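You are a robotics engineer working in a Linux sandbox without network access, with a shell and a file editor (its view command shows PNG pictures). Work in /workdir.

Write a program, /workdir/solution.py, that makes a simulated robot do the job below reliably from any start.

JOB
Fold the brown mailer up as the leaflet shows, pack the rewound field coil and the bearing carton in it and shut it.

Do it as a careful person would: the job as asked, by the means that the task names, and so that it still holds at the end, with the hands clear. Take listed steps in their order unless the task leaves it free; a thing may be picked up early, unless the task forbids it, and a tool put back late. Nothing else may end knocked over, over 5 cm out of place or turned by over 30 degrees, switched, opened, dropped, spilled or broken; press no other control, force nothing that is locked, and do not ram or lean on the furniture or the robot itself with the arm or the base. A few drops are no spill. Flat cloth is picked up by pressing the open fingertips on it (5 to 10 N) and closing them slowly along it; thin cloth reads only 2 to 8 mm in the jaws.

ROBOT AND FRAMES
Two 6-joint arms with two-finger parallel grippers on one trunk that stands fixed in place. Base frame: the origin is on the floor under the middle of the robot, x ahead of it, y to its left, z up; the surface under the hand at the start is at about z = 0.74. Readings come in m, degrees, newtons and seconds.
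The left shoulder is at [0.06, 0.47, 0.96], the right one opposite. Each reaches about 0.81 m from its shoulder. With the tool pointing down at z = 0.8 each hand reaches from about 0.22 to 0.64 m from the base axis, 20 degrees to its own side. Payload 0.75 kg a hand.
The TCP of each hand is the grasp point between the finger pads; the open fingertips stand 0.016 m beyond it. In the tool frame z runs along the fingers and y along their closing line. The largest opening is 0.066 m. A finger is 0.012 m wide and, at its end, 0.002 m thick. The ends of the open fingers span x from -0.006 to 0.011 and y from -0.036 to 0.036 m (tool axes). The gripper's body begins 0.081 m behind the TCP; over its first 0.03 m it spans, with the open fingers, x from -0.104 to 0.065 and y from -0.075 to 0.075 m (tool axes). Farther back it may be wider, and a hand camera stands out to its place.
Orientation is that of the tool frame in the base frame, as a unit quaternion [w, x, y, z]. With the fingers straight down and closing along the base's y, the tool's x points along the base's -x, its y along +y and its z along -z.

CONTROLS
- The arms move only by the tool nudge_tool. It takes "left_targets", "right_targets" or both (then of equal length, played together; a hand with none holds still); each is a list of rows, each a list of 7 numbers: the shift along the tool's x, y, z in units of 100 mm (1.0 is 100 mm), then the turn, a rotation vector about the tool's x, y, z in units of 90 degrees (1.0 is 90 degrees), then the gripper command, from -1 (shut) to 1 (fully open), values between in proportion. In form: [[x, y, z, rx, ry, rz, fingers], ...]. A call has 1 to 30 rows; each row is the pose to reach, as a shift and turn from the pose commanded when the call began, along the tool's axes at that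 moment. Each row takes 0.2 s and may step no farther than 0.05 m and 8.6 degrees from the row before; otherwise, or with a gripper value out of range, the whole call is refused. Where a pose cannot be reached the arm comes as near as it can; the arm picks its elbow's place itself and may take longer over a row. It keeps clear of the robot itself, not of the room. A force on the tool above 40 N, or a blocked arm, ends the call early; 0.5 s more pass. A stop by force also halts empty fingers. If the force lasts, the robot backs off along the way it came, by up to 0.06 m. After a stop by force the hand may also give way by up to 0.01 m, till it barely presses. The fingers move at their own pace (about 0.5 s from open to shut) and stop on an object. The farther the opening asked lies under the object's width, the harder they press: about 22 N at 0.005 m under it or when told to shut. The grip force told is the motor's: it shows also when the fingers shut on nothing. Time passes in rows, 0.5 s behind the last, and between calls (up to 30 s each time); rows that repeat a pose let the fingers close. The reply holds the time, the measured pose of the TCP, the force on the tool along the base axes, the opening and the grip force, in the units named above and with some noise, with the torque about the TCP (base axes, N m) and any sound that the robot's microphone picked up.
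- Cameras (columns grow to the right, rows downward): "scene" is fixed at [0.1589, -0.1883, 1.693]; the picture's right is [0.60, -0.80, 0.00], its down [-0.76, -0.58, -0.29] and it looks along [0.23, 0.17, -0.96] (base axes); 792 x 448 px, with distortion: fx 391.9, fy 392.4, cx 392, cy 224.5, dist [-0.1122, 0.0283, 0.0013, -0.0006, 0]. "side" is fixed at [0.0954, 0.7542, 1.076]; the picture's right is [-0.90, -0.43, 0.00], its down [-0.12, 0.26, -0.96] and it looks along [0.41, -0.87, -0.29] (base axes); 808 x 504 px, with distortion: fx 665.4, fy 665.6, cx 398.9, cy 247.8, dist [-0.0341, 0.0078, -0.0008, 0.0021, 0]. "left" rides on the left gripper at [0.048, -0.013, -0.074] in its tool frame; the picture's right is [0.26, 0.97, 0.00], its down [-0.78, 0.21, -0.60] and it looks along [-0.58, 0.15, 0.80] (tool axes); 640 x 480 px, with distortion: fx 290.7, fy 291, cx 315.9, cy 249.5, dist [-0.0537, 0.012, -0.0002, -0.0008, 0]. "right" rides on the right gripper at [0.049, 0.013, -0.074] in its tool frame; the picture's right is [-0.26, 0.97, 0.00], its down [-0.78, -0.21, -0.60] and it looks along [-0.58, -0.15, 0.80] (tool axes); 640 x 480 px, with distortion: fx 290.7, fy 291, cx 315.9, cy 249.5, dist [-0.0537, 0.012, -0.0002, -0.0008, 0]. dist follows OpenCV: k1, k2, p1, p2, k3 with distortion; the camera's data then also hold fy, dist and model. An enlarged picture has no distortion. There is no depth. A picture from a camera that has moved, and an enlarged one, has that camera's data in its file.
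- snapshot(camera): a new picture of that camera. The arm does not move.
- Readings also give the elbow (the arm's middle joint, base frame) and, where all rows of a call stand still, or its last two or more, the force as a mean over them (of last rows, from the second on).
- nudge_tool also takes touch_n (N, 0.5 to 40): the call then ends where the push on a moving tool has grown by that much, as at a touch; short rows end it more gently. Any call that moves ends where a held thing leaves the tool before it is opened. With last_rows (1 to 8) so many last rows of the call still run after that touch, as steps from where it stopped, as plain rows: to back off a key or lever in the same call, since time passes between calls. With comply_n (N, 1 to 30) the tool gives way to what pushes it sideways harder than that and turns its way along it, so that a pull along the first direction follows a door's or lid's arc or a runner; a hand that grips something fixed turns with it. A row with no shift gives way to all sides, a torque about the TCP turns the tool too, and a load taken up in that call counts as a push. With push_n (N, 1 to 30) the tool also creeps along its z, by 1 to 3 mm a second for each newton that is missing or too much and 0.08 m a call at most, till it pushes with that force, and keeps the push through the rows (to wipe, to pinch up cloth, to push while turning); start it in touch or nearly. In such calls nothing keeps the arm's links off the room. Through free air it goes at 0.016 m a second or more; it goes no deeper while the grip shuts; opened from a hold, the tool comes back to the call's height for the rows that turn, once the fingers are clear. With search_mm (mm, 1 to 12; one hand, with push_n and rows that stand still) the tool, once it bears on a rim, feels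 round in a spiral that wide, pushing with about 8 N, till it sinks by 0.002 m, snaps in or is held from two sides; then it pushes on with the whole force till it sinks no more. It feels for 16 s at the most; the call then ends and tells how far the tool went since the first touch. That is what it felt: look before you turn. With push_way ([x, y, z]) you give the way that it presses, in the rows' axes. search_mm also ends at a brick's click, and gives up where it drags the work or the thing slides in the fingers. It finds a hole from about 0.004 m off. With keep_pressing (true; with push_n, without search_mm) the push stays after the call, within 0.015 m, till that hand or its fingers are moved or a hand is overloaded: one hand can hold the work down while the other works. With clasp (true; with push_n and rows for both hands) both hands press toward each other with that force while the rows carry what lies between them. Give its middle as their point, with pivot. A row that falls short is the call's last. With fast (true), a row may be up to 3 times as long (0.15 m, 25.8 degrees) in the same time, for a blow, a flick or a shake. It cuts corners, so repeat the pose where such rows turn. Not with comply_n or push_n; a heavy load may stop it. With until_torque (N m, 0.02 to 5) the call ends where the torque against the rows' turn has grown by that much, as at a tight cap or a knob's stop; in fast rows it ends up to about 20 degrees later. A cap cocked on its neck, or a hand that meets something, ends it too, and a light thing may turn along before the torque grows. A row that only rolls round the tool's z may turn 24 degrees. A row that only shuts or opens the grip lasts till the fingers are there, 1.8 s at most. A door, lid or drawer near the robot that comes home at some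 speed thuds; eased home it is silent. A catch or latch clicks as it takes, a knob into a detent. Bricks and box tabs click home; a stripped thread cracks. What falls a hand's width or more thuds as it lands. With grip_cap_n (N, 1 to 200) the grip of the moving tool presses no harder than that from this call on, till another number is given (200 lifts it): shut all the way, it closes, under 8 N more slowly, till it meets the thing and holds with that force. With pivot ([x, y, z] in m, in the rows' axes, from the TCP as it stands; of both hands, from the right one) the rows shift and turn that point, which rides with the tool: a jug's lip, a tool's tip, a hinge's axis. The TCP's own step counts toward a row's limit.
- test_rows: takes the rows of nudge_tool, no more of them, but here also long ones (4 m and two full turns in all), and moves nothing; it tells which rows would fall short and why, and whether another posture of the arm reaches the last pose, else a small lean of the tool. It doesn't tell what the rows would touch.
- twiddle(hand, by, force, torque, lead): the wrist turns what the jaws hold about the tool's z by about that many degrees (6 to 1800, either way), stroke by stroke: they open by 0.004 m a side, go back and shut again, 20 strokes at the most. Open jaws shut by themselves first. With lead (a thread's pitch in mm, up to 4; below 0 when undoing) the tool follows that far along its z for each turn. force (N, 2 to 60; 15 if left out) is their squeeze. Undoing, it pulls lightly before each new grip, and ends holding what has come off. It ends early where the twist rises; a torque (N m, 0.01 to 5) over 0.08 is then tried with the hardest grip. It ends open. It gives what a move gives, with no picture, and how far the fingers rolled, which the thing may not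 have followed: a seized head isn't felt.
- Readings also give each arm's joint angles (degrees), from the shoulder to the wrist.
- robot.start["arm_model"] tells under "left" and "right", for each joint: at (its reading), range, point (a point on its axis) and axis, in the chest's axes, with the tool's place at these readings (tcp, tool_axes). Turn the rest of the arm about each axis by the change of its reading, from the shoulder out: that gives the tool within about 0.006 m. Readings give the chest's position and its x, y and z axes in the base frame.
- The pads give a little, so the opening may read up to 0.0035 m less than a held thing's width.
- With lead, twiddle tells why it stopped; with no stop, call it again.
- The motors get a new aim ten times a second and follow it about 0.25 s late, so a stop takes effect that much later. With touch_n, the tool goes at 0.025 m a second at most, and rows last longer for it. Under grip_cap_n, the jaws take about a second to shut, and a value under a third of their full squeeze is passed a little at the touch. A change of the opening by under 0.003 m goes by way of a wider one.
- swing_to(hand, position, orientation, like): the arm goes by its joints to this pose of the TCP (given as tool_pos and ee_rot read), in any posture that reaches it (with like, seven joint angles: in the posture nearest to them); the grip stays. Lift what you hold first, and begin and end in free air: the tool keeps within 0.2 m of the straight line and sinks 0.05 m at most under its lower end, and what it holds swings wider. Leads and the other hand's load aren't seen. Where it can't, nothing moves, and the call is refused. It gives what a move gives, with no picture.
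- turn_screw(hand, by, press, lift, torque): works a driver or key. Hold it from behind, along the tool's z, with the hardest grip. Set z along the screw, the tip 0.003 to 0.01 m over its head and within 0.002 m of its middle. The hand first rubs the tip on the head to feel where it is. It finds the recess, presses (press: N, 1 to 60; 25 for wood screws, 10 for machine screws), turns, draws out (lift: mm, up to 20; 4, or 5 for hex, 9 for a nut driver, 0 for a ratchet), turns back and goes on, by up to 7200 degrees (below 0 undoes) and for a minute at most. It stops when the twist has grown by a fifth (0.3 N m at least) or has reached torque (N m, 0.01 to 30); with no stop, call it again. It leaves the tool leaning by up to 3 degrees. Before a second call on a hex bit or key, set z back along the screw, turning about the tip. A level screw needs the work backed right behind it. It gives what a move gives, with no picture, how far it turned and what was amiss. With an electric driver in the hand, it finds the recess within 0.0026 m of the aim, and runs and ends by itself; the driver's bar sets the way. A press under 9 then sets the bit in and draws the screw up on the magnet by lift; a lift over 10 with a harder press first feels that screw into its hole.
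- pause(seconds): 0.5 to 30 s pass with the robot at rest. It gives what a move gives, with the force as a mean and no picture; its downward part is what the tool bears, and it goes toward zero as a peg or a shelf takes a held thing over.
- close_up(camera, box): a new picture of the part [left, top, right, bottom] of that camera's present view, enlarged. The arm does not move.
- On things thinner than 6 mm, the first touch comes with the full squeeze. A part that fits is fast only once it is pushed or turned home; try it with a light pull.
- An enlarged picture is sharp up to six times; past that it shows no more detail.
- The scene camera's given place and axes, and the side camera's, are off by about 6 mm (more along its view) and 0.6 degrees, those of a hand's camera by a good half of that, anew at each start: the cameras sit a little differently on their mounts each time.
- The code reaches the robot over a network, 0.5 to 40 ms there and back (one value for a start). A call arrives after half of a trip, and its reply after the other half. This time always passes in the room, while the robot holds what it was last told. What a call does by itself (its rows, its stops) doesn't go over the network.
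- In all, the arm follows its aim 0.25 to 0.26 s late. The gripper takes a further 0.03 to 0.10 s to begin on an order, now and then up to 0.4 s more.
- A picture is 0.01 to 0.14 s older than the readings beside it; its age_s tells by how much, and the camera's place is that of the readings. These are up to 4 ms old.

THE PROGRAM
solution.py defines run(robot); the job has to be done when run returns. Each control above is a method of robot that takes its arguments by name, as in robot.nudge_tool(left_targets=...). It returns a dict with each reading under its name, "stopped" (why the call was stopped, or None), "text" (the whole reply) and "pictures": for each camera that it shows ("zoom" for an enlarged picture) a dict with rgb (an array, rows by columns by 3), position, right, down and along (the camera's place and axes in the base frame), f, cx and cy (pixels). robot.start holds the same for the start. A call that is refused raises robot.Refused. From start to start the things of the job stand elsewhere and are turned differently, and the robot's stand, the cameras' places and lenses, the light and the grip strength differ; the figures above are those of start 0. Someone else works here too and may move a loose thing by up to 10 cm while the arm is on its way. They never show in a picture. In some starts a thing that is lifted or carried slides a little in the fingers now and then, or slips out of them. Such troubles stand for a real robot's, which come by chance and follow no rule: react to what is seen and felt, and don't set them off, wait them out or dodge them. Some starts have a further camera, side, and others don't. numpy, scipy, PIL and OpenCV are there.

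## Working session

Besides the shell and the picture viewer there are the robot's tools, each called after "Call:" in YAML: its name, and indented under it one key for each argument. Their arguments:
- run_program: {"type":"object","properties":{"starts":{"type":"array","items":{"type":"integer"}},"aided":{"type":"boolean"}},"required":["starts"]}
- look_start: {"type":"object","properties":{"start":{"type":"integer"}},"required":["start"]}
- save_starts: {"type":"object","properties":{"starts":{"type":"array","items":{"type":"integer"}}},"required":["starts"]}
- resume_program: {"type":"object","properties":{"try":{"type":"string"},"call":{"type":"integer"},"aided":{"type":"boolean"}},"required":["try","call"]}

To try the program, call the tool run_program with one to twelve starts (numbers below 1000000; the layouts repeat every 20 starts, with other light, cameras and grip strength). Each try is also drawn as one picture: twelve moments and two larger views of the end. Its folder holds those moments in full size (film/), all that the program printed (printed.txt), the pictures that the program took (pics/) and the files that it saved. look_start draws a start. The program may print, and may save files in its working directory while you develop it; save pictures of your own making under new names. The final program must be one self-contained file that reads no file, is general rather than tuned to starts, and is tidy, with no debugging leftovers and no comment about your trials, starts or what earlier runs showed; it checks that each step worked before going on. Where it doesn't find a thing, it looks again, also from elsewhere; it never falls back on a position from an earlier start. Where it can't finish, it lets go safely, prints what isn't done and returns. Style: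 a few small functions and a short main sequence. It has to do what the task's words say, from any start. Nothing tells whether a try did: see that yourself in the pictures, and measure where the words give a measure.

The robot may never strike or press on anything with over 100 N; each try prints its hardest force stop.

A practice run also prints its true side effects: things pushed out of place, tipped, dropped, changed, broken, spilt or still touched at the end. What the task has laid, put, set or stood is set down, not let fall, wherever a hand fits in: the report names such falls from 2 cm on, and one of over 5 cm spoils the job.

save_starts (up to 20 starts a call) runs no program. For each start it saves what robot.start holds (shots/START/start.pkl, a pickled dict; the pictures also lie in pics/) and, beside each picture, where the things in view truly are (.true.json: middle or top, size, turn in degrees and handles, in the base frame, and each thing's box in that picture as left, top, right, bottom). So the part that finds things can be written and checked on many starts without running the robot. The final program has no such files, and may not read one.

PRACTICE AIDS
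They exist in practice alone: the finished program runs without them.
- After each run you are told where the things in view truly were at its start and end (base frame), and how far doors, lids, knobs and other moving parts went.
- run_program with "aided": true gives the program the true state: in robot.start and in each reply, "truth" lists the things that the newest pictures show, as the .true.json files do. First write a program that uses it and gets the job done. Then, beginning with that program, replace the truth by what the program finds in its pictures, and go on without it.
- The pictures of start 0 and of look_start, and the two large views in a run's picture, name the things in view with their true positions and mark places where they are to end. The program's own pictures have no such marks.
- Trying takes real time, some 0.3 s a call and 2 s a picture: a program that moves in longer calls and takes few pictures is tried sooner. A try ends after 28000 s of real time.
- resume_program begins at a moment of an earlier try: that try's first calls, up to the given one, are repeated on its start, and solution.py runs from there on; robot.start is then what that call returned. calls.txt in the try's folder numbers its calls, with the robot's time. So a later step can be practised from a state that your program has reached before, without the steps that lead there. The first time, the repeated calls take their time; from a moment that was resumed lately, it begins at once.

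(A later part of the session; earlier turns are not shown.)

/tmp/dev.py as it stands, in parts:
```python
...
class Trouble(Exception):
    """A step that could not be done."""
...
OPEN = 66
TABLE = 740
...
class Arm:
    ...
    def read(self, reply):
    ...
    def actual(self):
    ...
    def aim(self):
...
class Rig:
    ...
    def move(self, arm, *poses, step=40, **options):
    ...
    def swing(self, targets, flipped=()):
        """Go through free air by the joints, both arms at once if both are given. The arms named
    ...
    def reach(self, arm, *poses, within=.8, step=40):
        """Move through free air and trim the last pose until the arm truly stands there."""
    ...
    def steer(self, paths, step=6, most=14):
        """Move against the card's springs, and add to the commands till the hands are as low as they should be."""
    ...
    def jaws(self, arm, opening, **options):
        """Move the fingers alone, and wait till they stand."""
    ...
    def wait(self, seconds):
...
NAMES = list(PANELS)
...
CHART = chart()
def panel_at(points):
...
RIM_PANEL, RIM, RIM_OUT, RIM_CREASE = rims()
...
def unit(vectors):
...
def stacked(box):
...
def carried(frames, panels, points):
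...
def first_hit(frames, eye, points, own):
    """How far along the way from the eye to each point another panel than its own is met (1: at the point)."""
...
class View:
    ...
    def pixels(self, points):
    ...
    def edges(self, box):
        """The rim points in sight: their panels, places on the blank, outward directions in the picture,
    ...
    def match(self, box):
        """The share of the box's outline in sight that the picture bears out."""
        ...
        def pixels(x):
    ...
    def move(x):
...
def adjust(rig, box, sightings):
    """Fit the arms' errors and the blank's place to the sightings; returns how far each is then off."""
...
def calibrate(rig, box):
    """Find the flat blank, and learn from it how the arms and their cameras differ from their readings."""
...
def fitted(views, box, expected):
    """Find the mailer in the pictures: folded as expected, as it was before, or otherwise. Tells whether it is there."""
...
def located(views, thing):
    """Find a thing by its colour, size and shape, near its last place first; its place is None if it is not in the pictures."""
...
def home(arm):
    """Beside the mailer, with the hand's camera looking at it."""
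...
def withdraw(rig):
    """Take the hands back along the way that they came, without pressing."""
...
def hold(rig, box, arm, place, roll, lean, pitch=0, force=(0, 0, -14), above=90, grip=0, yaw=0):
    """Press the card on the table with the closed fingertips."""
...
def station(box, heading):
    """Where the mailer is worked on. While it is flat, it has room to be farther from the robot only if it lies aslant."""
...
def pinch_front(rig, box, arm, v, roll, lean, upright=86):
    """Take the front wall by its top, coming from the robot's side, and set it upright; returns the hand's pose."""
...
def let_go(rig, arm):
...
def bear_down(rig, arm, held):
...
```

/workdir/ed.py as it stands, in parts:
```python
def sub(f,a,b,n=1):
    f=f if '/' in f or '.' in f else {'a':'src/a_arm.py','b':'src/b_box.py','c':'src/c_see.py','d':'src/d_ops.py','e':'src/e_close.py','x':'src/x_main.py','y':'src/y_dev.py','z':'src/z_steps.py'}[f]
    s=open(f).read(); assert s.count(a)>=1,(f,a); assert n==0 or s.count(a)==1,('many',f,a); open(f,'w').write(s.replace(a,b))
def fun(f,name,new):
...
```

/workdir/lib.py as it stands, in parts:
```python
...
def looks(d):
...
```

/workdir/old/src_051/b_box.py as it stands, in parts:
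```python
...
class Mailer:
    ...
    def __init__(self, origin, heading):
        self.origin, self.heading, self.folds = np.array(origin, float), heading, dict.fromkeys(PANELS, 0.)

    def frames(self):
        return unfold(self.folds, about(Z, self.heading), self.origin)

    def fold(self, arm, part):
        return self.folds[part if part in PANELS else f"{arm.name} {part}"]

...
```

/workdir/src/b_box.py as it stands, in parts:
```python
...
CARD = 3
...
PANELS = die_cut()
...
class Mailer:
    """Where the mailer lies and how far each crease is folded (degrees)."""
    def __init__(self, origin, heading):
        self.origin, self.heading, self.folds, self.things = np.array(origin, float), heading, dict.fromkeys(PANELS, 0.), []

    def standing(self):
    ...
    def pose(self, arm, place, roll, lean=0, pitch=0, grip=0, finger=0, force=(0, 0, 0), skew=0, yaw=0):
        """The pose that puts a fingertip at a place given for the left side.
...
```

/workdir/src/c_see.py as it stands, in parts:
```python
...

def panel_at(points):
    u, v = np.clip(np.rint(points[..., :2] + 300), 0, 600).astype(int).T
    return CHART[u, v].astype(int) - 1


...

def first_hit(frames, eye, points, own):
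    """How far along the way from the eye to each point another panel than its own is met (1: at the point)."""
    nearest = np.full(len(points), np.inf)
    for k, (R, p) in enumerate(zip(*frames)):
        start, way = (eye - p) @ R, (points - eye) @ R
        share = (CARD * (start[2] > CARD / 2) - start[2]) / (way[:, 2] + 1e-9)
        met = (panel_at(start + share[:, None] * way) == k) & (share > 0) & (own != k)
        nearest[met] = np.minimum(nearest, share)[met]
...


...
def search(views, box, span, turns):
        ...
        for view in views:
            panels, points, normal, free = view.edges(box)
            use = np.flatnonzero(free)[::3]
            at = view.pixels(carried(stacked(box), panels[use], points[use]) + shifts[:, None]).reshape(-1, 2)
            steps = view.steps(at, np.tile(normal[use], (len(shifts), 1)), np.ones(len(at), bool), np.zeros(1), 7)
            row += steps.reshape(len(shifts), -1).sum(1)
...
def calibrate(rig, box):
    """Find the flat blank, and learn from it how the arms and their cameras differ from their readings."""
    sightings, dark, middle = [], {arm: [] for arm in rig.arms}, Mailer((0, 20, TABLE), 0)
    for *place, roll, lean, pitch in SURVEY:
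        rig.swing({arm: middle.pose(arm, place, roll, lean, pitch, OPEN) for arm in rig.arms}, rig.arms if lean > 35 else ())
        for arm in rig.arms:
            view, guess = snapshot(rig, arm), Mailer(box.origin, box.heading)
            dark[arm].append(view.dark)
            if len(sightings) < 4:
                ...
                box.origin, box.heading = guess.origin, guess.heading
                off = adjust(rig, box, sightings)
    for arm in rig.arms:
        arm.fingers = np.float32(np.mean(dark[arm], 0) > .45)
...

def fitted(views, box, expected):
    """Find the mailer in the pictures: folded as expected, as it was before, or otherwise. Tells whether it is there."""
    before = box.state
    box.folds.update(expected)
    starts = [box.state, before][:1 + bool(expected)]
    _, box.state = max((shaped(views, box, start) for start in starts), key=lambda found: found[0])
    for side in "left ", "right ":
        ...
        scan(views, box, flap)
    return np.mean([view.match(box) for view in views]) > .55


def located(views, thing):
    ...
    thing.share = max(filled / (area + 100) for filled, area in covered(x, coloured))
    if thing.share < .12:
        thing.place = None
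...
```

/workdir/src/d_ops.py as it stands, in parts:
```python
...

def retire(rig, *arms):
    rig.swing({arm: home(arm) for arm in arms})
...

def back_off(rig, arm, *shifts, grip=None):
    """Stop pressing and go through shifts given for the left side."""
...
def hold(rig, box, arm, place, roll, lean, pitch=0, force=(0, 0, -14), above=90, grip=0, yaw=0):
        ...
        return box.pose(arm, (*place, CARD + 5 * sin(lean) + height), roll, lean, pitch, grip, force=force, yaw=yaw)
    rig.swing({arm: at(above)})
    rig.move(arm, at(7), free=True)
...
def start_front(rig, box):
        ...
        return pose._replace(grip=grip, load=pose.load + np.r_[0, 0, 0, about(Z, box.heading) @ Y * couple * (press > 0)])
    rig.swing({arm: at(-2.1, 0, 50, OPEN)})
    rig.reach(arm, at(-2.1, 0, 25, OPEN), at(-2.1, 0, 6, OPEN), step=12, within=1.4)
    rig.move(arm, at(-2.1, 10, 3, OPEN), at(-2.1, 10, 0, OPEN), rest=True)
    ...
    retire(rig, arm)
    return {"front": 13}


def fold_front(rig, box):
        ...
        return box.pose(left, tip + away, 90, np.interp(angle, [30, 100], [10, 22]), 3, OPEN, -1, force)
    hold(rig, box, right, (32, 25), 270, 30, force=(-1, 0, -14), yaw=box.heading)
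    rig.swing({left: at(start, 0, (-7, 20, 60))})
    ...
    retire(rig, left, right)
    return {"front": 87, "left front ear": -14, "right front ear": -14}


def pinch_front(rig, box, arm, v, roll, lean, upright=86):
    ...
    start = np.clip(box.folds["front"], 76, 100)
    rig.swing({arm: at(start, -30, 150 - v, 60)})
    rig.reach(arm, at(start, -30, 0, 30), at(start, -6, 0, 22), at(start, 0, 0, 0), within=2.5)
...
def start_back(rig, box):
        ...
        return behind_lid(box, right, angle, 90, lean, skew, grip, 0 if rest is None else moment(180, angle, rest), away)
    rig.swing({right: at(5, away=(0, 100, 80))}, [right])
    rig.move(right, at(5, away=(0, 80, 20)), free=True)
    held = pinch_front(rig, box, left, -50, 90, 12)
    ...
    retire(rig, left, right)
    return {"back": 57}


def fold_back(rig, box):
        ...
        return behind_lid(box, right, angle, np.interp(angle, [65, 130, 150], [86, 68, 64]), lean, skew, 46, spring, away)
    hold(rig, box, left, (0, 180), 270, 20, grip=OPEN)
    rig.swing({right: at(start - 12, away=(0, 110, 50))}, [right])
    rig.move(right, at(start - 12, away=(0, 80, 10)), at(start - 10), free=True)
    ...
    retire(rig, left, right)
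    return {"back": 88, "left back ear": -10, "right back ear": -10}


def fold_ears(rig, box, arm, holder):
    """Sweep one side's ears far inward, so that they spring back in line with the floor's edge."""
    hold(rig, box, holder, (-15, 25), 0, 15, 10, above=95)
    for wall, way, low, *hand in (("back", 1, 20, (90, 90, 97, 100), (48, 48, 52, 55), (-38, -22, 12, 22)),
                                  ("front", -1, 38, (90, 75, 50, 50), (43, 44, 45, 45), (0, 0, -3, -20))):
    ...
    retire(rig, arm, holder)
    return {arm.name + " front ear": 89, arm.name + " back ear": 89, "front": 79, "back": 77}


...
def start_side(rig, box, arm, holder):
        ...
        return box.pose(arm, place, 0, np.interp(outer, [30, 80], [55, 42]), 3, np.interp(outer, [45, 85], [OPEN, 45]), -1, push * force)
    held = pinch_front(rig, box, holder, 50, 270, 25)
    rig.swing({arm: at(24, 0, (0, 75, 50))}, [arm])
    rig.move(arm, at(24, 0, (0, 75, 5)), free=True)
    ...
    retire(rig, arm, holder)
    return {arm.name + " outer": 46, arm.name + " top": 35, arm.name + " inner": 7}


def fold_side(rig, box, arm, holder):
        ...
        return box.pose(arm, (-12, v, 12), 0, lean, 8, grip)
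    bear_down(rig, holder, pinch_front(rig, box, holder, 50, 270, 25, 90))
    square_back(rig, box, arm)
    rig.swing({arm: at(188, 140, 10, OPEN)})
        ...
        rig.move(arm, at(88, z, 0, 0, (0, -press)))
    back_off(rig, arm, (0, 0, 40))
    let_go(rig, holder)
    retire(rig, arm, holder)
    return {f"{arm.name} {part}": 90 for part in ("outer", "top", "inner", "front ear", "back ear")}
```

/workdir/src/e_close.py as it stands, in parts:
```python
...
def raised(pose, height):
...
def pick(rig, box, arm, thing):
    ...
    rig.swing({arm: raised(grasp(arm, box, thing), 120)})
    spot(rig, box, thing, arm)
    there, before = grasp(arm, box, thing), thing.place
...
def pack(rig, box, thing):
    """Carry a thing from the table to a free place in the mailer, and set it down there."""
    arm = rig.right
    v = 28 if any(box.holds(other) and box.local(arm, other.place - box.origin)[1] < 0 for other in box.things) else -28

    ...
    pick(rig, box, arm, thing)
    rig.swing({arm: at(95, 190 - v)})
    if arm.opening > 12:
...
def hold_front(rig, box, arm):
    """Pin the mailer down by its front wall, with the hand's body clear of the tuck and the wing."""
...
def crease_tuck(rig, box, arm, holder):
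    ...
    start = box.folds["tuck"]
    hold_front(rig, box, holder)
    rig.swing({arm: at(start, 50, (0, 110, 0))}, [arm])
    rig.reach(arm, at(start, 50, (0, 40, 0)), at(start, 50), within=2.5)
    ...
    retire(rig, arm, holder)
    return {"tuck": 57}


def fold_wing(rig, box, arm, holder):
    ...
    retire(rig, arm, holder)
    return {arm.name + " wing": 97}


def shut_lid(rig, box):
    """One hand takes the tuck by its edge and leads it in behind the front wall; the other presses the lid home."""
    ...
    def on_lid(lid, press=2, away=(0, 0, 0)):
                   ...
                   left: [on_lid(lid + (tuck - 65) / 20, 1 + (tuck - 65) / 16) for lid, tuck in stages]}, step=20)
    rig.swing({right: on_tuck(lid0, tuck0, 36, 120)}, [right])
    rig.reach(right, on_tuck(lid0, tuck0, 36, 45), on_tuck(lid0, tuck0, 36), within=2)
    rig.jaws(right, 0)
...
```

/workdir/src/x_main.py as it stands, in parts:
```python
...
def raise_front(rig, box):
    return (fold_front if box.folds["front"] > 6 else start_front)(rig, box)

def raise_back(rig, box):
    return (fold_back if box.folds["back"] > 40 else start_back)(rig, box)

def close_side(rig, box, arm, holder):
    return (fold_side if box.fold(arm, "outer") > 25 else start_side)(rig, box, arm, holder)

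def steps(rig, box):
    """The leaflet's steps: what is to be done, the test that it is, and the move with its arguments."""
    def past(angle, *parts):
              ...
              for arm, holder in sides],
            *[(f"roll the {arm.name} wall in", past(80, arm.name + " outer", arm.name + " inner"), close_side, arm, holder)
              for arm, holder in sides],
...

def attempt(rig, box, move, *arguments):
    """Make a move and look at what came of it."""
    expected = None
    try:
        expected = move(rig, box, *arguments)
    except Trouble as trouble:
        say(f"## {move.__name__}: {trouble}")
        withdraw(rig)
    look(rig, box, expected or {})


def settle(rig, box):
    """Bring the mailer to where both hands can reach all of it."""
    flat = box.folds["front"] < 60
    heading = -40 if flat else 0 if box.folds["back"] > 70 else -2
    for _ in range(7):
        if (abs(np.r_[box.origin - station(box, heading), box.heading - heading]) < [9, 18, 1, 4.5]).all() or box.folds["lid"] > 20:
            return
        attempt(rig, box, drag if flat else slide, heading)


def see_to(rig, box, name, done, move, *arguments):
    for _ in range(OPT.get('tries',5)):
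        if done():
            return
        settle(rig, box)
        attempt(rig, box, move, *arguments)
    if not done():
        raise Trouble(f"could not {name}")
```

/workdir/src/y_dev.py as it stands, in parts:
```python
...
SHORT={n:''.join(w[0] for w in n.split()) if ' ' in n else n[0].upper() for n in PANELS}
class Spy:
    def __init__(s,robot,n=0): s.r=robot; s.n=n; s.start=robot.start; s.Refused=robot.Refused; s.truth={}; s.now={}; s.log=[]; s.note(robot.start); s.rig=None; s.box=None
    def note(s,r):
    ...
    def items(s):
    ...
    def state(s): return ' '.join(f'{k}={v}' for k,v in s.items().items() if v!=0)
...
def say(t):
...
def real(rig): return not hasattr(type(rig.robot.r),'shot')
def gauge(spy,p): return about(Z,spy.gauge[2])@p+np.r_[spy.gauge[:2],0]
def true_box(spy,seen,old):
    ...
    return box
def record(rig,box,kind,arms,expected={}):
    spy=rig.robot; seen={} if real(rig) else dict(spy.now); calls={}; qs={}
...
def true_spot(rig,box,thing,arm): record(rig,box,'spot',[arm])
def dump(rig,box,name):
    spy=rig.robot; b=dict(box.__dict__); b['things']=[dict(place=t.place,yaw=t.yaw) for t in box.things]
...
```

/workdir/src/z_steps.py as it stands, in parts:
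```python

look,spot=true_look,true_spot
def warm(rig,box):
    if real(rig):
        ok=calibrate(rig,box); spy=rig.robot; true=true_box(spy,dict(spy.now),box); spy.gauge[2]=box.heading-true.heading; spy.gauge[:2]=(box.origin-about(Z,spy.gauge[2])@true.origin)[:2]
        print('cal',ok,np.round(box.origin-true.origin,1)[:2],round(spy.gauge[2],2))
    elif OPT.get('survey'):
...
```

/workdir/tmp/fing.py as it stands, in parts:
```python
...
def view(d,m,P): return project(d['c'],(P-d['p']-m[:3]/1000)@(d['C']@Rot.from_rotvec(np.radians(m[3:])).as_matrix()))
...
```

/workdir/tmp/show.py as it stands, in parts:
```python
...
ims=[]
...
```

```bash
cd /workdir && python3 - <<'E'
from ed import *
import re
# faster occlusion test, edges of one panel
sub('c','''def panel_at(points):
    u, v = np.clip(np.rint(points[..., :2] + 300), 0, 600).astype(int).T
    return CHART[u, v].astype(int) - 1''','''def panel_at(points):
    cells = np.clip(np.rint(points[..., :2] + 300), 0, 600).astype(int)
    return CHART[cells[..., 0], cells[..., 1]].astype(int) - 1''')
fun('c','first_hit','''def first_hit(frames, eye, points, own):
    """How far along the way from the eye to each point another panel than its own is met (1: at the point)."""
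    start, way, panel = (eye - frames[1])[:, None] @ frames[0], (points - eye) @ frames[0], np.arange(len(NAMES))[:, None]
    share = (CARD * (start[..., 2] > CARD / 2) - start[..., 2]) / (way[..., 2] + 1e-9)
    met = (panel_at(start + share[..., None] * way) == panel) & (share > 0) & (own != panel)
    return np.where(met, share, np.inf).min(0)
''')
fun('c','edges','''    def edges(self, box, only=slice(None)):
        """The rim points in sight: their panels, places on the blank, outward directions in the picture,
        and whether they stand against the background."""
        frames, folds = stacked(box), np.array(list(box.folds.values()))
        panels, rim, crease = RIM_PANEL[only], RIM[only], RIM_CREASE[only]
        R, middle = frames[0][panels], carried(frames, panels, rim)
        ray, out = middle - self.place, np.einsum("nij,nj->ni", R, RIM_OUT[only])
        along = np.cross(R[:, :, 2], out)
        across = unit(np.cross(ray, along))
        across *= np.sign((across * out).sum(1))[:, None]
        outermost = CARD / 2 * np.sign((across * R[:, :, 2]).sum(1))[:, None]
        points, far = middle + outermost * R[:, :, 2], np.linalg.norm(ray, axis=1)
        keep = (first_hit(frames, self.place, points, panels) > 1 - 2.5 / far) & ((crease == 0) | (abs(folds[crease]) > 25))
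        at, ahead, beyond = self.pixels(np.array([points, points + along, points + across]))
        normal = unit(ahead - at)[:, ::-1] * [1, -1]
        normal *= np.sign((normal * (beyond - at)).sum(1))[:, None]
        free = np.isinf(first_hit(frames, self.place, points + across * far[:, None] / 100, panels))
        return panels[keep], (rim + outermost * Z)[keep], normal[keep], free[keep]
''')
sub('c','''            panels, points, normal, free = view.edges(box)
            own = panels == NAMES.index(flap)
            at = view.pixels(carried(stacked(box), panels[own], points[own]))
            total += (view.steps(at, normal[own], free[own], np.arange(-1, 2), 1.5)''','''            panels, points, normal, free = view.edges(box, RIM_PANEL == NAMES.index(flap))
            at = view.pixels(carried(stacked(box), panels, points))
            total += (view.steps(at, normal, free, np.arange(-1, 2), 1.5)''')
sub('c','''def fitted(views, box, expected):
    """Find the mailer in the pictures: folded as expected, as it was before, or otherwise. Tells whether it is there."""
    before = box.state
    box.folds.update(expected)
    starts = [box.state, before][:1 + bool(expected)]
''','''def fitted(views, box, shifts=((0, 0),)):
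    """Find the mailer in the pictures: folded as expected, as it was before, or otherwise. Tells whether it is there."""
    before = box.state
    box.folds.update(box.expected)
    starts = [np.r_[state[:2] + shift, state[2:]] for state in [box.state, before][:1 + bool(box.expected)] for shift in shifts]
''')
sub('c','''    return np.mean([view.match(box) for view in views]) > .55
''','''    box.matches = [view.match(box) for view in views]
    found = np.mean(box.matches) > .55 and min(box.matches) > .35
    if not found:
        box.state = before
    return found
''')
sub('c',"thing.share < .12","thing.share < .16")
sub('b','''        self.origin, self.heading, self.folds, self.things = np.array(origin, float), heading, dict.fromkeys(PANELS, 0.), []
''','''        self.origin, self.heading, self.folds = np.array(origin, float), heading, dict.fromkeys(PANELS, 0.)
        self.expected, self.things = {}, []

    def expect(self, arm=None, **folds):
        """Note how the creases should stand after a move; those that come in pairs are on the arm's side."""
        self.expected |= {part if part in PANELS else f"{arm.name} {part.replace('_', ' ')}": angle for part, angle in folds.items()}
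''')
# expectations move to the start of each op
def exp(f,ret,first,new):
    sub(f,ret,''); sub(f,first,new+first)
exp('d','    return {"front": 13}\n','    rig.swing({arm: at(-2.1, 0, 50, OPEN)})\n','    box.expect(front=13)\n')
exp('d','    return {"front": 87, "left front ear": -14, "right front ear": -14}\n','    hold(rig, box, right, (32, 25), 270','    for arm in rig.arms:\n        box.expect(arm, front=87, front_ear=-11)\n')
exp('d','    return {"back": 57}\n','    rig.swing({right: at(5, away=(0, 100, 80))}, [right])\n','    box.expect(back=57)\n')
exp('d','    return {"back": 88, "left back ear": -10, "right back ear": -10}\n','    hold(rig, box, left, (0, 180), 270, 20, grip=OPEN)\n','    for arm in rig.arms:\n        box.expect(arm, back=89, back_ear=-14)\n')
exp('d','    return {arm.name + " front ear": 89, arm.name + " back ear": 89, "front": 79, "back": 77}\n','    hold(rig, box, holder, (-15, 25), 0, 15, 10, above=95)\n','    box.expect(arm, front_ear=89, back_ear=89, front=79, back=77)\n')
exp('d','    return {arm.name + " outer": 46, arm.name + " top": 35, arm.name + " inner": 7}\n','    held = pinch_front(rig, box, holder, 50, 270, 25)\n','    box.expect(arm, outer=46, top=35, inner=7)\n')
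exp('e','    return {"tuck": 57}\n','    hold_front(rig, box, holder)\n    rig.swing({arm: at(start, 50, (0, 110, 0))}','    box.expect(tuck=56)\n')
exp('e','    return {arm.name + " wing": 97}\n','    hold_front(rig, box, holder)\n    rig.swing({arm: at(start, 0, (20, 70, 20), 10)}','    box.expect(arm, wing=97)\n')
sub('d','''    return {f"{arm.name} {part}": 90 for part in ("outer", "top", "inner", "front ear", "back ear")}
''','')
sub('d','''    bear_down(rig, holder, pinch_front(rig, box, holder, 50, 270, 25, 90))
''','''    clicks = rig.clicks
    box.expect(arm, outer=46, top=40, inner=55)
    bear_down(rig, holder, pinch_front(rig, box, holder, 50, 270, 25, 90))
''')
sub('d','''    back_off(rig, arm, (0, 0, 40))
    let_go(rig, holder)''','''    if rig.clicks > clicks:
        box.expect(arm, outer=90, top=90, inner=90)
    back_off(rig, arm, (0, 0, 40))
    let_go(rig, holder)''')
# looking
sub('d','''def back_off(''','''def look(rig, box):
    """See from two places with each hand how the mailer lies and is folded, and where the things are."""
    for shift in (0, 0, 0), (50, 30, 40), (-30, 50, 60):
        views = []
        for place in home, lookout:
            if views or any(shift):
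                rig.swing({arm: shifted(place(arm), arm, shift) for arm in rig.arms})
            views += [snapshot(rig, arm) for arm in rig.arms]
        retire(rig, *rig.arms)
        if fitted(views, box, [(0, 0)] + [(80, 0), (-80, 0), (0, 90), (0, -90)] * any(shift)):
            box.expected = {}
            for thing in box.things * bool(box.folds["lid"] < 20):
                located(views, thing)
            return
    raise Trouble("the mailer is not to be seen")


def seek(rig, thing):
    """Look for a thing from more places."""
    for shift in (-90, 130, 80), (130, 130, 80), (130, 0, 120), (-90, -40, 120):
        rig.swing({arm: shifted(home(arm), arm, shift) for arm in rig.arms})
        if located([snapshot(rig, arm) for arm in rig.arms], thing):
            break
    retire(rig, *rig.arms)
    if thing.place is None:
        raise Trouble(f"the {thing.name} is not to be seen")


def spot(rig, thing, arm):
    if not located([snapshot(rig, arm)], thing):
        raise Trouble(f"the {thing.name} has gone")


def approach(rig, box, arm, pose, flipped=False):
    """Swing a hand toward the mailer; if the other hand is idle, it then makes sure that the mailer has stayed put."""
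    rig.swing({arm: pose}, [arm] * flipped)
    other = rig.arms[arm is rig.left]
    if not any(other in paths for paths in rig.trail) and watch(rig, other, box) < .4:
        raise Trouble("the mailer has moved")


def watch(rig, other, box):
    return snapshot(rig, other).match(box)


def back_off(''')
sub('d','''def retire(''','''def shifted(pose, arm, shift):
    """A pose moved by a shift that is given for the left side."""
    return pose._replace(place=pose.place + np.multiply(shift, [1, arm.side, 1]))


def retire(''')
sub('d','rig.swing({arm: at(above)})','approach(rig, box, arm, at(above))')
sub('d','rig.swing({arm: at(-2.1, 0, 50, OPEN)})','approach(rig, box, arm, at(-2.1, 0, 50, OPEN))')
sub('d','rig.swing({arm: at(start, -30, 150 - v, 60)})','approach(rig, box, arm, at(start, -30, 150 - v, 60))')
sub('d','rig.swing({right: at(5, away=(0, 100, 80))}, [right])','approach(rig, box, right, at(5, away=(0, 100, 80)), flipped=True)')
sub('e','rig.swing({arm: at(95, 190 - v)})','approach(rig, box, arm, at(95, 190 - v))')
sub('e','spot(rig, box, thing, arm)','spot(rig, thing, arm)',0)
sub('e','''    arm = rig.right
    v = 28''','''    if thing.place is None:
        return seek(rig, thing)
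    arm = rig.right
    v = 28''')
sub('e','''    rig.swing({right: on_tuck(lid0, tuck0, 36, 120)}, [right])
''','''    approach(rig, box, right, on_tuck(lid0, tuck0, 36, 120), flipped=True)
''')
s=open('src/e_close.py').read(); s=s[:s.index('def shut_lid')]+'''def on_lid(box, arm, lid, press=2, away=(0, 0, 0)):
    place, inward = box.spot(arm, (178, 0, 0), {"back": 90, "lid": lid})
    return box.pose(arm, place + away, 90, 12, force=press * (inward - Z) / 2)


def lead_tuck(rig, box):
    """One hand takes the tuck by its edge and leads it in behind the front wall, while the other holds the lid down."""
    left, right, (back, lid0, tuck0) = rig.left, rig.right, (box.folds[part] for part in ("back", "lid", "tuck"))

    def on_tuck(lid, tuck, grip=0, aside=0, force=(0, 0, 0)):
        folds = {"back": min(back + abs(lid - lid0) / 2, 90), "lid": lid, "tuck": tuck}
        place, _ = box.spot(right, (269, 67 + aside, 1.5), folds)
        return box.pose(right, place, 180, 90, sum(folds.values()), grip, force=force, skew=-22)

    def both(*stages):
        rig.steer({right: [on_tuck(lid, tuck, force=np.array([1.8, 0, .8]) * (tuck - 65) / 50) for lid, tuck in stages],
                   left: [on_lid(box, left, lid + (tuck - 65) / 20, 1 + (tuck - 65) / 16) for lid, tuck in stages]}, step=20)
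    approach(rig, box, right, on_tuck(lid0, tuck0, 36, 120), flipped=True)
    rig.reach(right, on_tuck(lid0, tuck0, 36, 45), on_tuck(lid0, tuck0, 36), within=2)
    rig.jaws(right, 0)
    if right.opening < 1.5:
        raise Trouble("the fingers missed the tuck")
    rig.move(right, *[on_tuck(lid, tuck0, force=(-.5, 0, -2.5)) for lid in np.linspace(lid0, max(lid0, 25), 5)[1:]], step=8)
    rig.steer({right: [on_tuck(lid, 64, force=(0, 0, -1.5)) for lid in np.linspace(max(lid0, 25), 50, 4)[1:]]})
    box.origin[:2] += (right.actual().place - right.aim().place)[:2]
    rig.swing({left: on_lid(box, left, 50, 0, (10, 80, 70))})
    rig.reach(left, on_lid(box, left, 50, 0, (8, 0, 35)), on_lid(box, left, 50, 0, (4, 0, 7)), within=2)
    rig.move(left, on_lid(box, left, 50), step=4)
    both(*[(50, tuck) for tuck in (73, 80, 87, 94)])
    both((50, 100), (51, 106), (52, 112))
    both((56, 112), (60, 112), (63, 110))
    rig.move(right, on_tuck(63, 102))
    rig.jaws(right, 8)
    rig.steer({left: [on_lid(box, left, 66)]})
    rig.move(right, on_tuck(63, 102, 8, 30), raised(on_tuck(63, 102, 8, 120), 40))


def shut_lid(rig, box):
    """Lead the tuck in, unless it is in already, and press the lid home."""
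    arm, start = rig.left, box.folds["lid"]
    for side in rig.arms:
        box.expect(side, back=90, lid=91, tuck=88, wing=92)
    if start < 64:
        lead_tuck(rig, box)
    else:
        approach(rig, box, arm, on_lid(box, arm, start, 0, (10, 80, 70)))
        rig.reach(arm, on_lid(box, arm, start, 0, (4, 0, 20)), within=2)
    rig.steer({arm: [on_lid(box, arm, max(lid, start), 3) for lid in (75, 83)]}, step=4)
    rig.move(arm, on_lid(box, arm, 92, 8), step=4)
    rig.wait(15)
    back_off(rig, arm, (0, 0, 8))
    back_off(rig, arm, (0, 0, 80))
    retire(rig, *rig.arms)
'''
open('src/e_close.py','w').write(s)
s=open('src/x_main.py').read(); s=s[:s.index('def attempt(')]+'''def attempt(rig, box, move, *arguments):
    """Make a move and look at what came of it."""
    try:
        move(rig, box, *arguments)
    except Trouble as trouble:
        say(f"## {move.__name__}: {trouble}")
        withdraw(rig)
    look(rig, box)


def settle(rig, box, slack):
    """Bring the mailer to where both hands can reach all of it."""
    flat = box.folds["front"] < 60
    heading = -40 if flat else 0 if box.folds["back"] > 70 else -2
    for _ in range(7):
        off = np.r_[(box.origin - station(box, heading))[:2], box.heading - heading]
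        if (abs(off) < np.array([9, 18, 4.5]) * slack).all() or box.folds["lid"] > 20:
            return
        attempt(rig, box, drag if flat else slide, heading)


def see_to(rig, box, name, done, move, *arguments):
    """Try a step till it is seen to be done."""
    for slack in (1, 1, .6, .6, .6, .6)[:OPT.get('tries',6)]:
        if done():
            return
        settle(rig, box, slack)
        attempt(rig, box, move, *arguments)
    if not done():
        raise Trouble(f"could not {name}")


def get_bearings(rig, box):
    for _ in range(3):
        try:
            if calibrate(rig, box):
                retire(rig, *rig.arms)
                return look(rig, box)
        except Trouble:
            withdraw(rig)
    raise Trouble("the flat mailer is not to be seen")
'''
s=s.replace('''    return (fold_front if''','''    (fold_front if''').replace('''    return (fold_back if''','''    (fold_back if''').replace('''    return (fold_side if''','''    (fold_side if''')
s=s.replace('past(80, arm.name + " outer", arm.name + " inner")','past(80, arm.name + " outer")')
open('src/x_main.py','w').write(s)
sub('c','''    sightings, dark, middle = [], {arm: [] for arm in rig.arms}, Mailer((0, 20, TABLE), 0)
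''','''    sightings, dark, middle = [], {arm: [] for arm in rig.arms}, Mailer((0, 20, TABLE), 0)
    rig.left.errors, rig.right.errors = np.zeros((2, 17))
''')
sub('c','''                off = adjust(rig, box, sightings)
    for arm''','''                off = adjust(rig, box, sightings)
    for arm''')
# dev harness
s=open('src/y_dev.py').read()
s=s[:s.index('def record(')]+'''def record(rig,box,kind,before,expected):
    spy=rig.robot; seen=dict(spy.batch if real(rig) else spy.now); calls=dict(spy.calls); qs=dict(spy.qs); spy.batch,spy.calls,spy.qs={},{},{}
    guess=Mailer(box.origin,box.heading); guess.folds=dict(box.folds) if real(rig) else box.folds|expected; true=true_box(spy,seen,guess) if kind=='look' and 'brown mailer' in spy.truth else box
    things={t.name:(gauge(spy,np.array(spy.truth[t.name]['centre'])*1000),spy.truth[t.name]['yaw']+spy.gauge[2],spy.when[t.name]) for t in box.things if t.name in spy.truth}
    spy.looks.append(dict(kind=kind,step=spy.step,calls=calls,arms=qs,before=before,true=(true.origin,true.heading,dict(true.folds)),seen=list(seen),expected=expected,things=things,got=box.state))
    return true,things
real_look,real_spot,real_snapshot,real_watch=look,spot,snapshot,watch
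def snapshot(rig,arm):
    v=real_snapshot(rig,arm); spy=rig.robot; key=arm.name+' 2'*(arm.name in spy.calls); spy.batch.update(spy.now); spy.calls[key]=spy.n; spy.qs[key]=(arm.errors.copy(),arm.q.copy()); return v
def watch(rig,other,box):
    if not real(rig): return 1
    m=real_watch(rig,other,box); say(f'-- watch {m:.2f}'); return m
def place_things(box,things):
    for t in box.things:
        if t.name in things: t.place,t.yaw=np.r_[things[t.name][0][:2],740],things[t.name][1]
def look(rig,box):
    spy=rig.robot; spy.batch,spy.calls,spy.qs={},{},{}; before,expected=(box.origin.copy(),box.heading,dict(box.folds)),dict(box.expected)
    try:
        if real(rig): real_look(rig,box)
    finally: true,things=record(rig,box,'look',before,expected)
    if not real(rig): box.state,box.expected=true.state,{}; place_things(box,things)
    e=box.state-true.state; N=['x','y','h']+[SHORT[n] for n in NAMES[1:]]
    say(f"-- look {spy.n} {spy.step} ({box.origin[0]:.0f},{box.origin[1]:.0f},{box.heading:.0f}) "+' '.join(f'{SHORT[n]}={v:.0f}' for n,v in box.folds.items() if abs(v)>3)+f" m{np.round(getattr(box,'matches',0),2)} ERR "+' '.join(f'{n}{v:+.0f}' for i,(n,v) in enumerate(zip(N,e)) if abs(v)>(2 if i<3 else 6))+' '+' '.join(f"{t.name[-4:]}{None if t.place is None else np.int32(t.place[:2])}" for t in box.things))
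def spot(rig,thing,arm):
    spy=rig.robot; box=spy.box; spy.batch,spy.calls,spy.qs={},{},{}
    try:
        if real(rig): real_spot(rig,thing,arm)
    finally: _,things=record(rig,box,'spot',(box.origin.copy(),box.heading,dict(box.folds)),{})
    if not real(rig): place_things(box,things)
    say(f"-- spot {thing.place[:2].round()} {thing.yaw:.0f} true {things.get(thing.name)}")
'''+s[s.index('def dump('):]
s=s.replace("s.rig=None; s.box=None","s.rig=None; s.box=None; s.batch,s.calls,s.qs={},{},{}")
open('src/y_dev.py','w').write(s)
s=open('src/z_steps.py').read()
s=s.replace("\nlook,spot=true_look,true_spot\n","\n").replace("ok=calibrate(rig,box); spy=rig.robot; true=","ok=calibrate(rig,box); spy=rig.robot\n        if spy.truth: true=").replace("        print('cal',ok,np.round(box.origin-true.origin,1)[:2],round(spy.gauge[2],2))","        print('cal',ok)")
open('src/z_steps.py','w').write(s)
E
cat > tmp/fx.sed <<'E'
s/r=fitted(V,b,k\['expected'\])/b.expected=k['expected']; r=fitted(V,b)/
s/np.mean(\[v.match(b) for v in V\])/min(b.matches)/
s/fitted(V,b,k\['expected'\])/b.expected=k['expected']; fitted(V,b)/
E
sed -i -f tmp/fx.sed tmp/ev.py tmp/show.py; export OMP_NUM_THREADS=1 OPENBLAS_NUM_THREADS=1; python3 tmp/ev.py 052 lim=6 n=3 kick=100 | grep -v "lt=\|rt=" | tail -8
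```

```text
 67 looks; s each 4.2 match [0.58 0.67 0.77]
final x:0.4 y:0.5 h:0.1 F:0.7 B:0.3 L:1.5 T:1.7 lfe:0.5 lbe:1.1 lw:1.0 lo:1.0 lt:3.4 li:3.8 rfe:1.1 rbe:1.0 rw:2.6 ro:0.6 rt:2.5 ri:3.2
0 bad
```

```bash
cd /workdir && ls && wc -l src/*.py && cat src/x_main.py && cat mk.py
```

```text
__pycache__
ed.py
kin.py
last.sh
lib.py
mk.py
mont.py
old
pics
rep.py
runs
shots
sim.py
solution.py
src
start0
survey.pkl
tmp
vis0.py
  332 src/a_arm.py
  126 src/b_box.py
  363 src/c_see.py
  393 src/d_ops.py
  166 src/e_close.py
   89 src/x_main.py
   98 src/y_dev.py
   20 src/z_steps.py
 1587 total


# ---------------------------------------------------------------- the job

def copper(view):
    return (view.brown > .17) & (view.yellow > .2 * view.brown)


def blue(view):
    return view.brown + view.yellow < -.12


def contents():
    return [Thing("rewound field coil", (62, 46, 17), 16, copper), Thing("bearing carton", (50, 50, 17), 0, blue)]


def raise_front(rig, box):
    (fold_front if box.folds["front"] > 6 else start_front)(rig, box)


def raise_back(rig, box):
    (fold_back if box.folds["back"] > 40 else start_back)(rig, box)


def close_side(rig, box, arm, holder):
    (fold_side if box.fold(arm, "outer") > 25 else start_side)(rig, box, arm, holder)


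def steps(rig, box):
    """The leaflet's steps: what is to be done, the test that it is, and the move with its arguments."""
    def past(angle, *parts):
        return lambda: all(box.folds[part] > angle for part in parts)

    def packed(thing):
        return lambda: box.holds(thing)
    sides = rig.arms, rig.arms[::-1]
    return [("fold the front wall up", past(70, "front"), raise_front),
            ("fold the back wall up", past(74, "back"), raise_back),
            *[(f"fold the {arm.name} ears in", past(78, arm.name + " front ear", arm.name + " back ear"), fold_ears, arm, holder)
              for arm, holder in sides],
            *[(f"roll the {arm.name} wall in", past(80, arm.name + " outer"), close_side, arm, holder)
              for arm, holder in sides],
            *[(f"pack the {thing.name}", packed(thing), pack, thing) for thing in box.things],
            ("fold the tuck", past(45, "tuck"), crease_tuck, rig.right, rig.left),
            *[(f"fold the {arm.name} wing", past(82, arm.name + " wing"), fold_wing, arm, holder) for arm, holder in sides],
            ("shut the lid", past(85, "lid"), shut_lid)]


def attempt(rig, box, move, *arguments):
    """Make a move and look at what came of it."""
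    try:
        move(rig, box, *arguments)
    except Trouble as trouble:
        say(f"## {move.__name__}: {trouble}")
        withdraw(rig)
    look(rig, box)


def settle(rig, box, slack):
    """Bring the mailer to where both hands can reach all of it."""
    flat = box.folds["front"] < 60
    heading = -40 if flat else 0 if box.folds["back"] > 70 else -2
    for _ in range(7):
        off = np.r_[(box.origin - station(box, heading))[:2], box.heading - heading]
        if (abs(off) < np.array([9, 18, 4.5]) * slack).all() or box.folds["lid"] > 20:
            return
        attempt(rig, box, drag if flat else slide, heading)


def see_to(rig, box, name, done, move, *arguments):
    """Try a step till it is seen to be done."""
    for slack in (1, 1, .6, .6, .6, .6)[:OPT.get('tries',6)]:
        if done():
            return
        settle(rig, box, slack)
        attempt(rig, box, move, *arguments)
    if not done():
        raise Trouble(f"could not {name}")


def get_bearings(rig, box):
    for _ in range(3):
        try:
            if calibrate(rig, box):
                retire(rig, *rig.arms)
                return look(rig, box)
        except Trouble:
            withdraw(rig)
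    raise Trouble("the flat mailer is not to be seen")
"""python3 mk.py first last [try]: dev build; with try, embed that try's checkpoint before `first`"""
import sys,glob,pickle,base64,zlib,os
src=''.join(open(f).read() for f in sorted(glob.glob('/workdir/src/*.py')))
G={}; exec(src,G); names=[n for n,_ in G['STEPS']]; a,b=names.index(sys.argv[1]),names.index(sys.argv[2]); blob=None
if len(sys.argv)>3:
    d=glob.glob(f'/workdir/runs/{sys.argv[3]}*')[0]; blob=open(f'{d}/ck_{(sys.argv+[names[a-1]])[4]}.pkl','rb').read(); print('resume',os.path.basename(d),'call',pickle.loads(blob)['n'])
src+=f'''
BLOB={base64.b64encode(zlib.compress(blob)) if blob else None!r}
def run(robot):
    rig,box=revive(robot,BLOB and zlib.decompress(base64.b64decode(BLOB))); rig.robot.diff()
    global VERBOSE; VERBOSE={int(os.environ.get('V',0))}; done=None
    try:
        for n,f in STEPS[{a}:{b+1}]:
            f(rig,box); say(f'== {{n}} {{rig.robot.n}}'); done=n; open(f'ck_{{n}}.pkl','wb').write(dump(rig,box,n))
    except Trouble as e: print('FAIL',e)
    except Exception: print(traceback.format_exc(limit=-3))
    print('last done:',done,'moves:',' '.join(l['step'] for l in rig.robot.looks if l['kind']=='look'))
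    pickle.dump(rig.robot.log,open('log.pkl','wb')); pickle.dump(rig.robot.looks,open('looks.pkl','wb')); open('lines.txt','w').write('\\n'.join(LINES))
'''
open('/workdir/solution.py','w').write(src)
```

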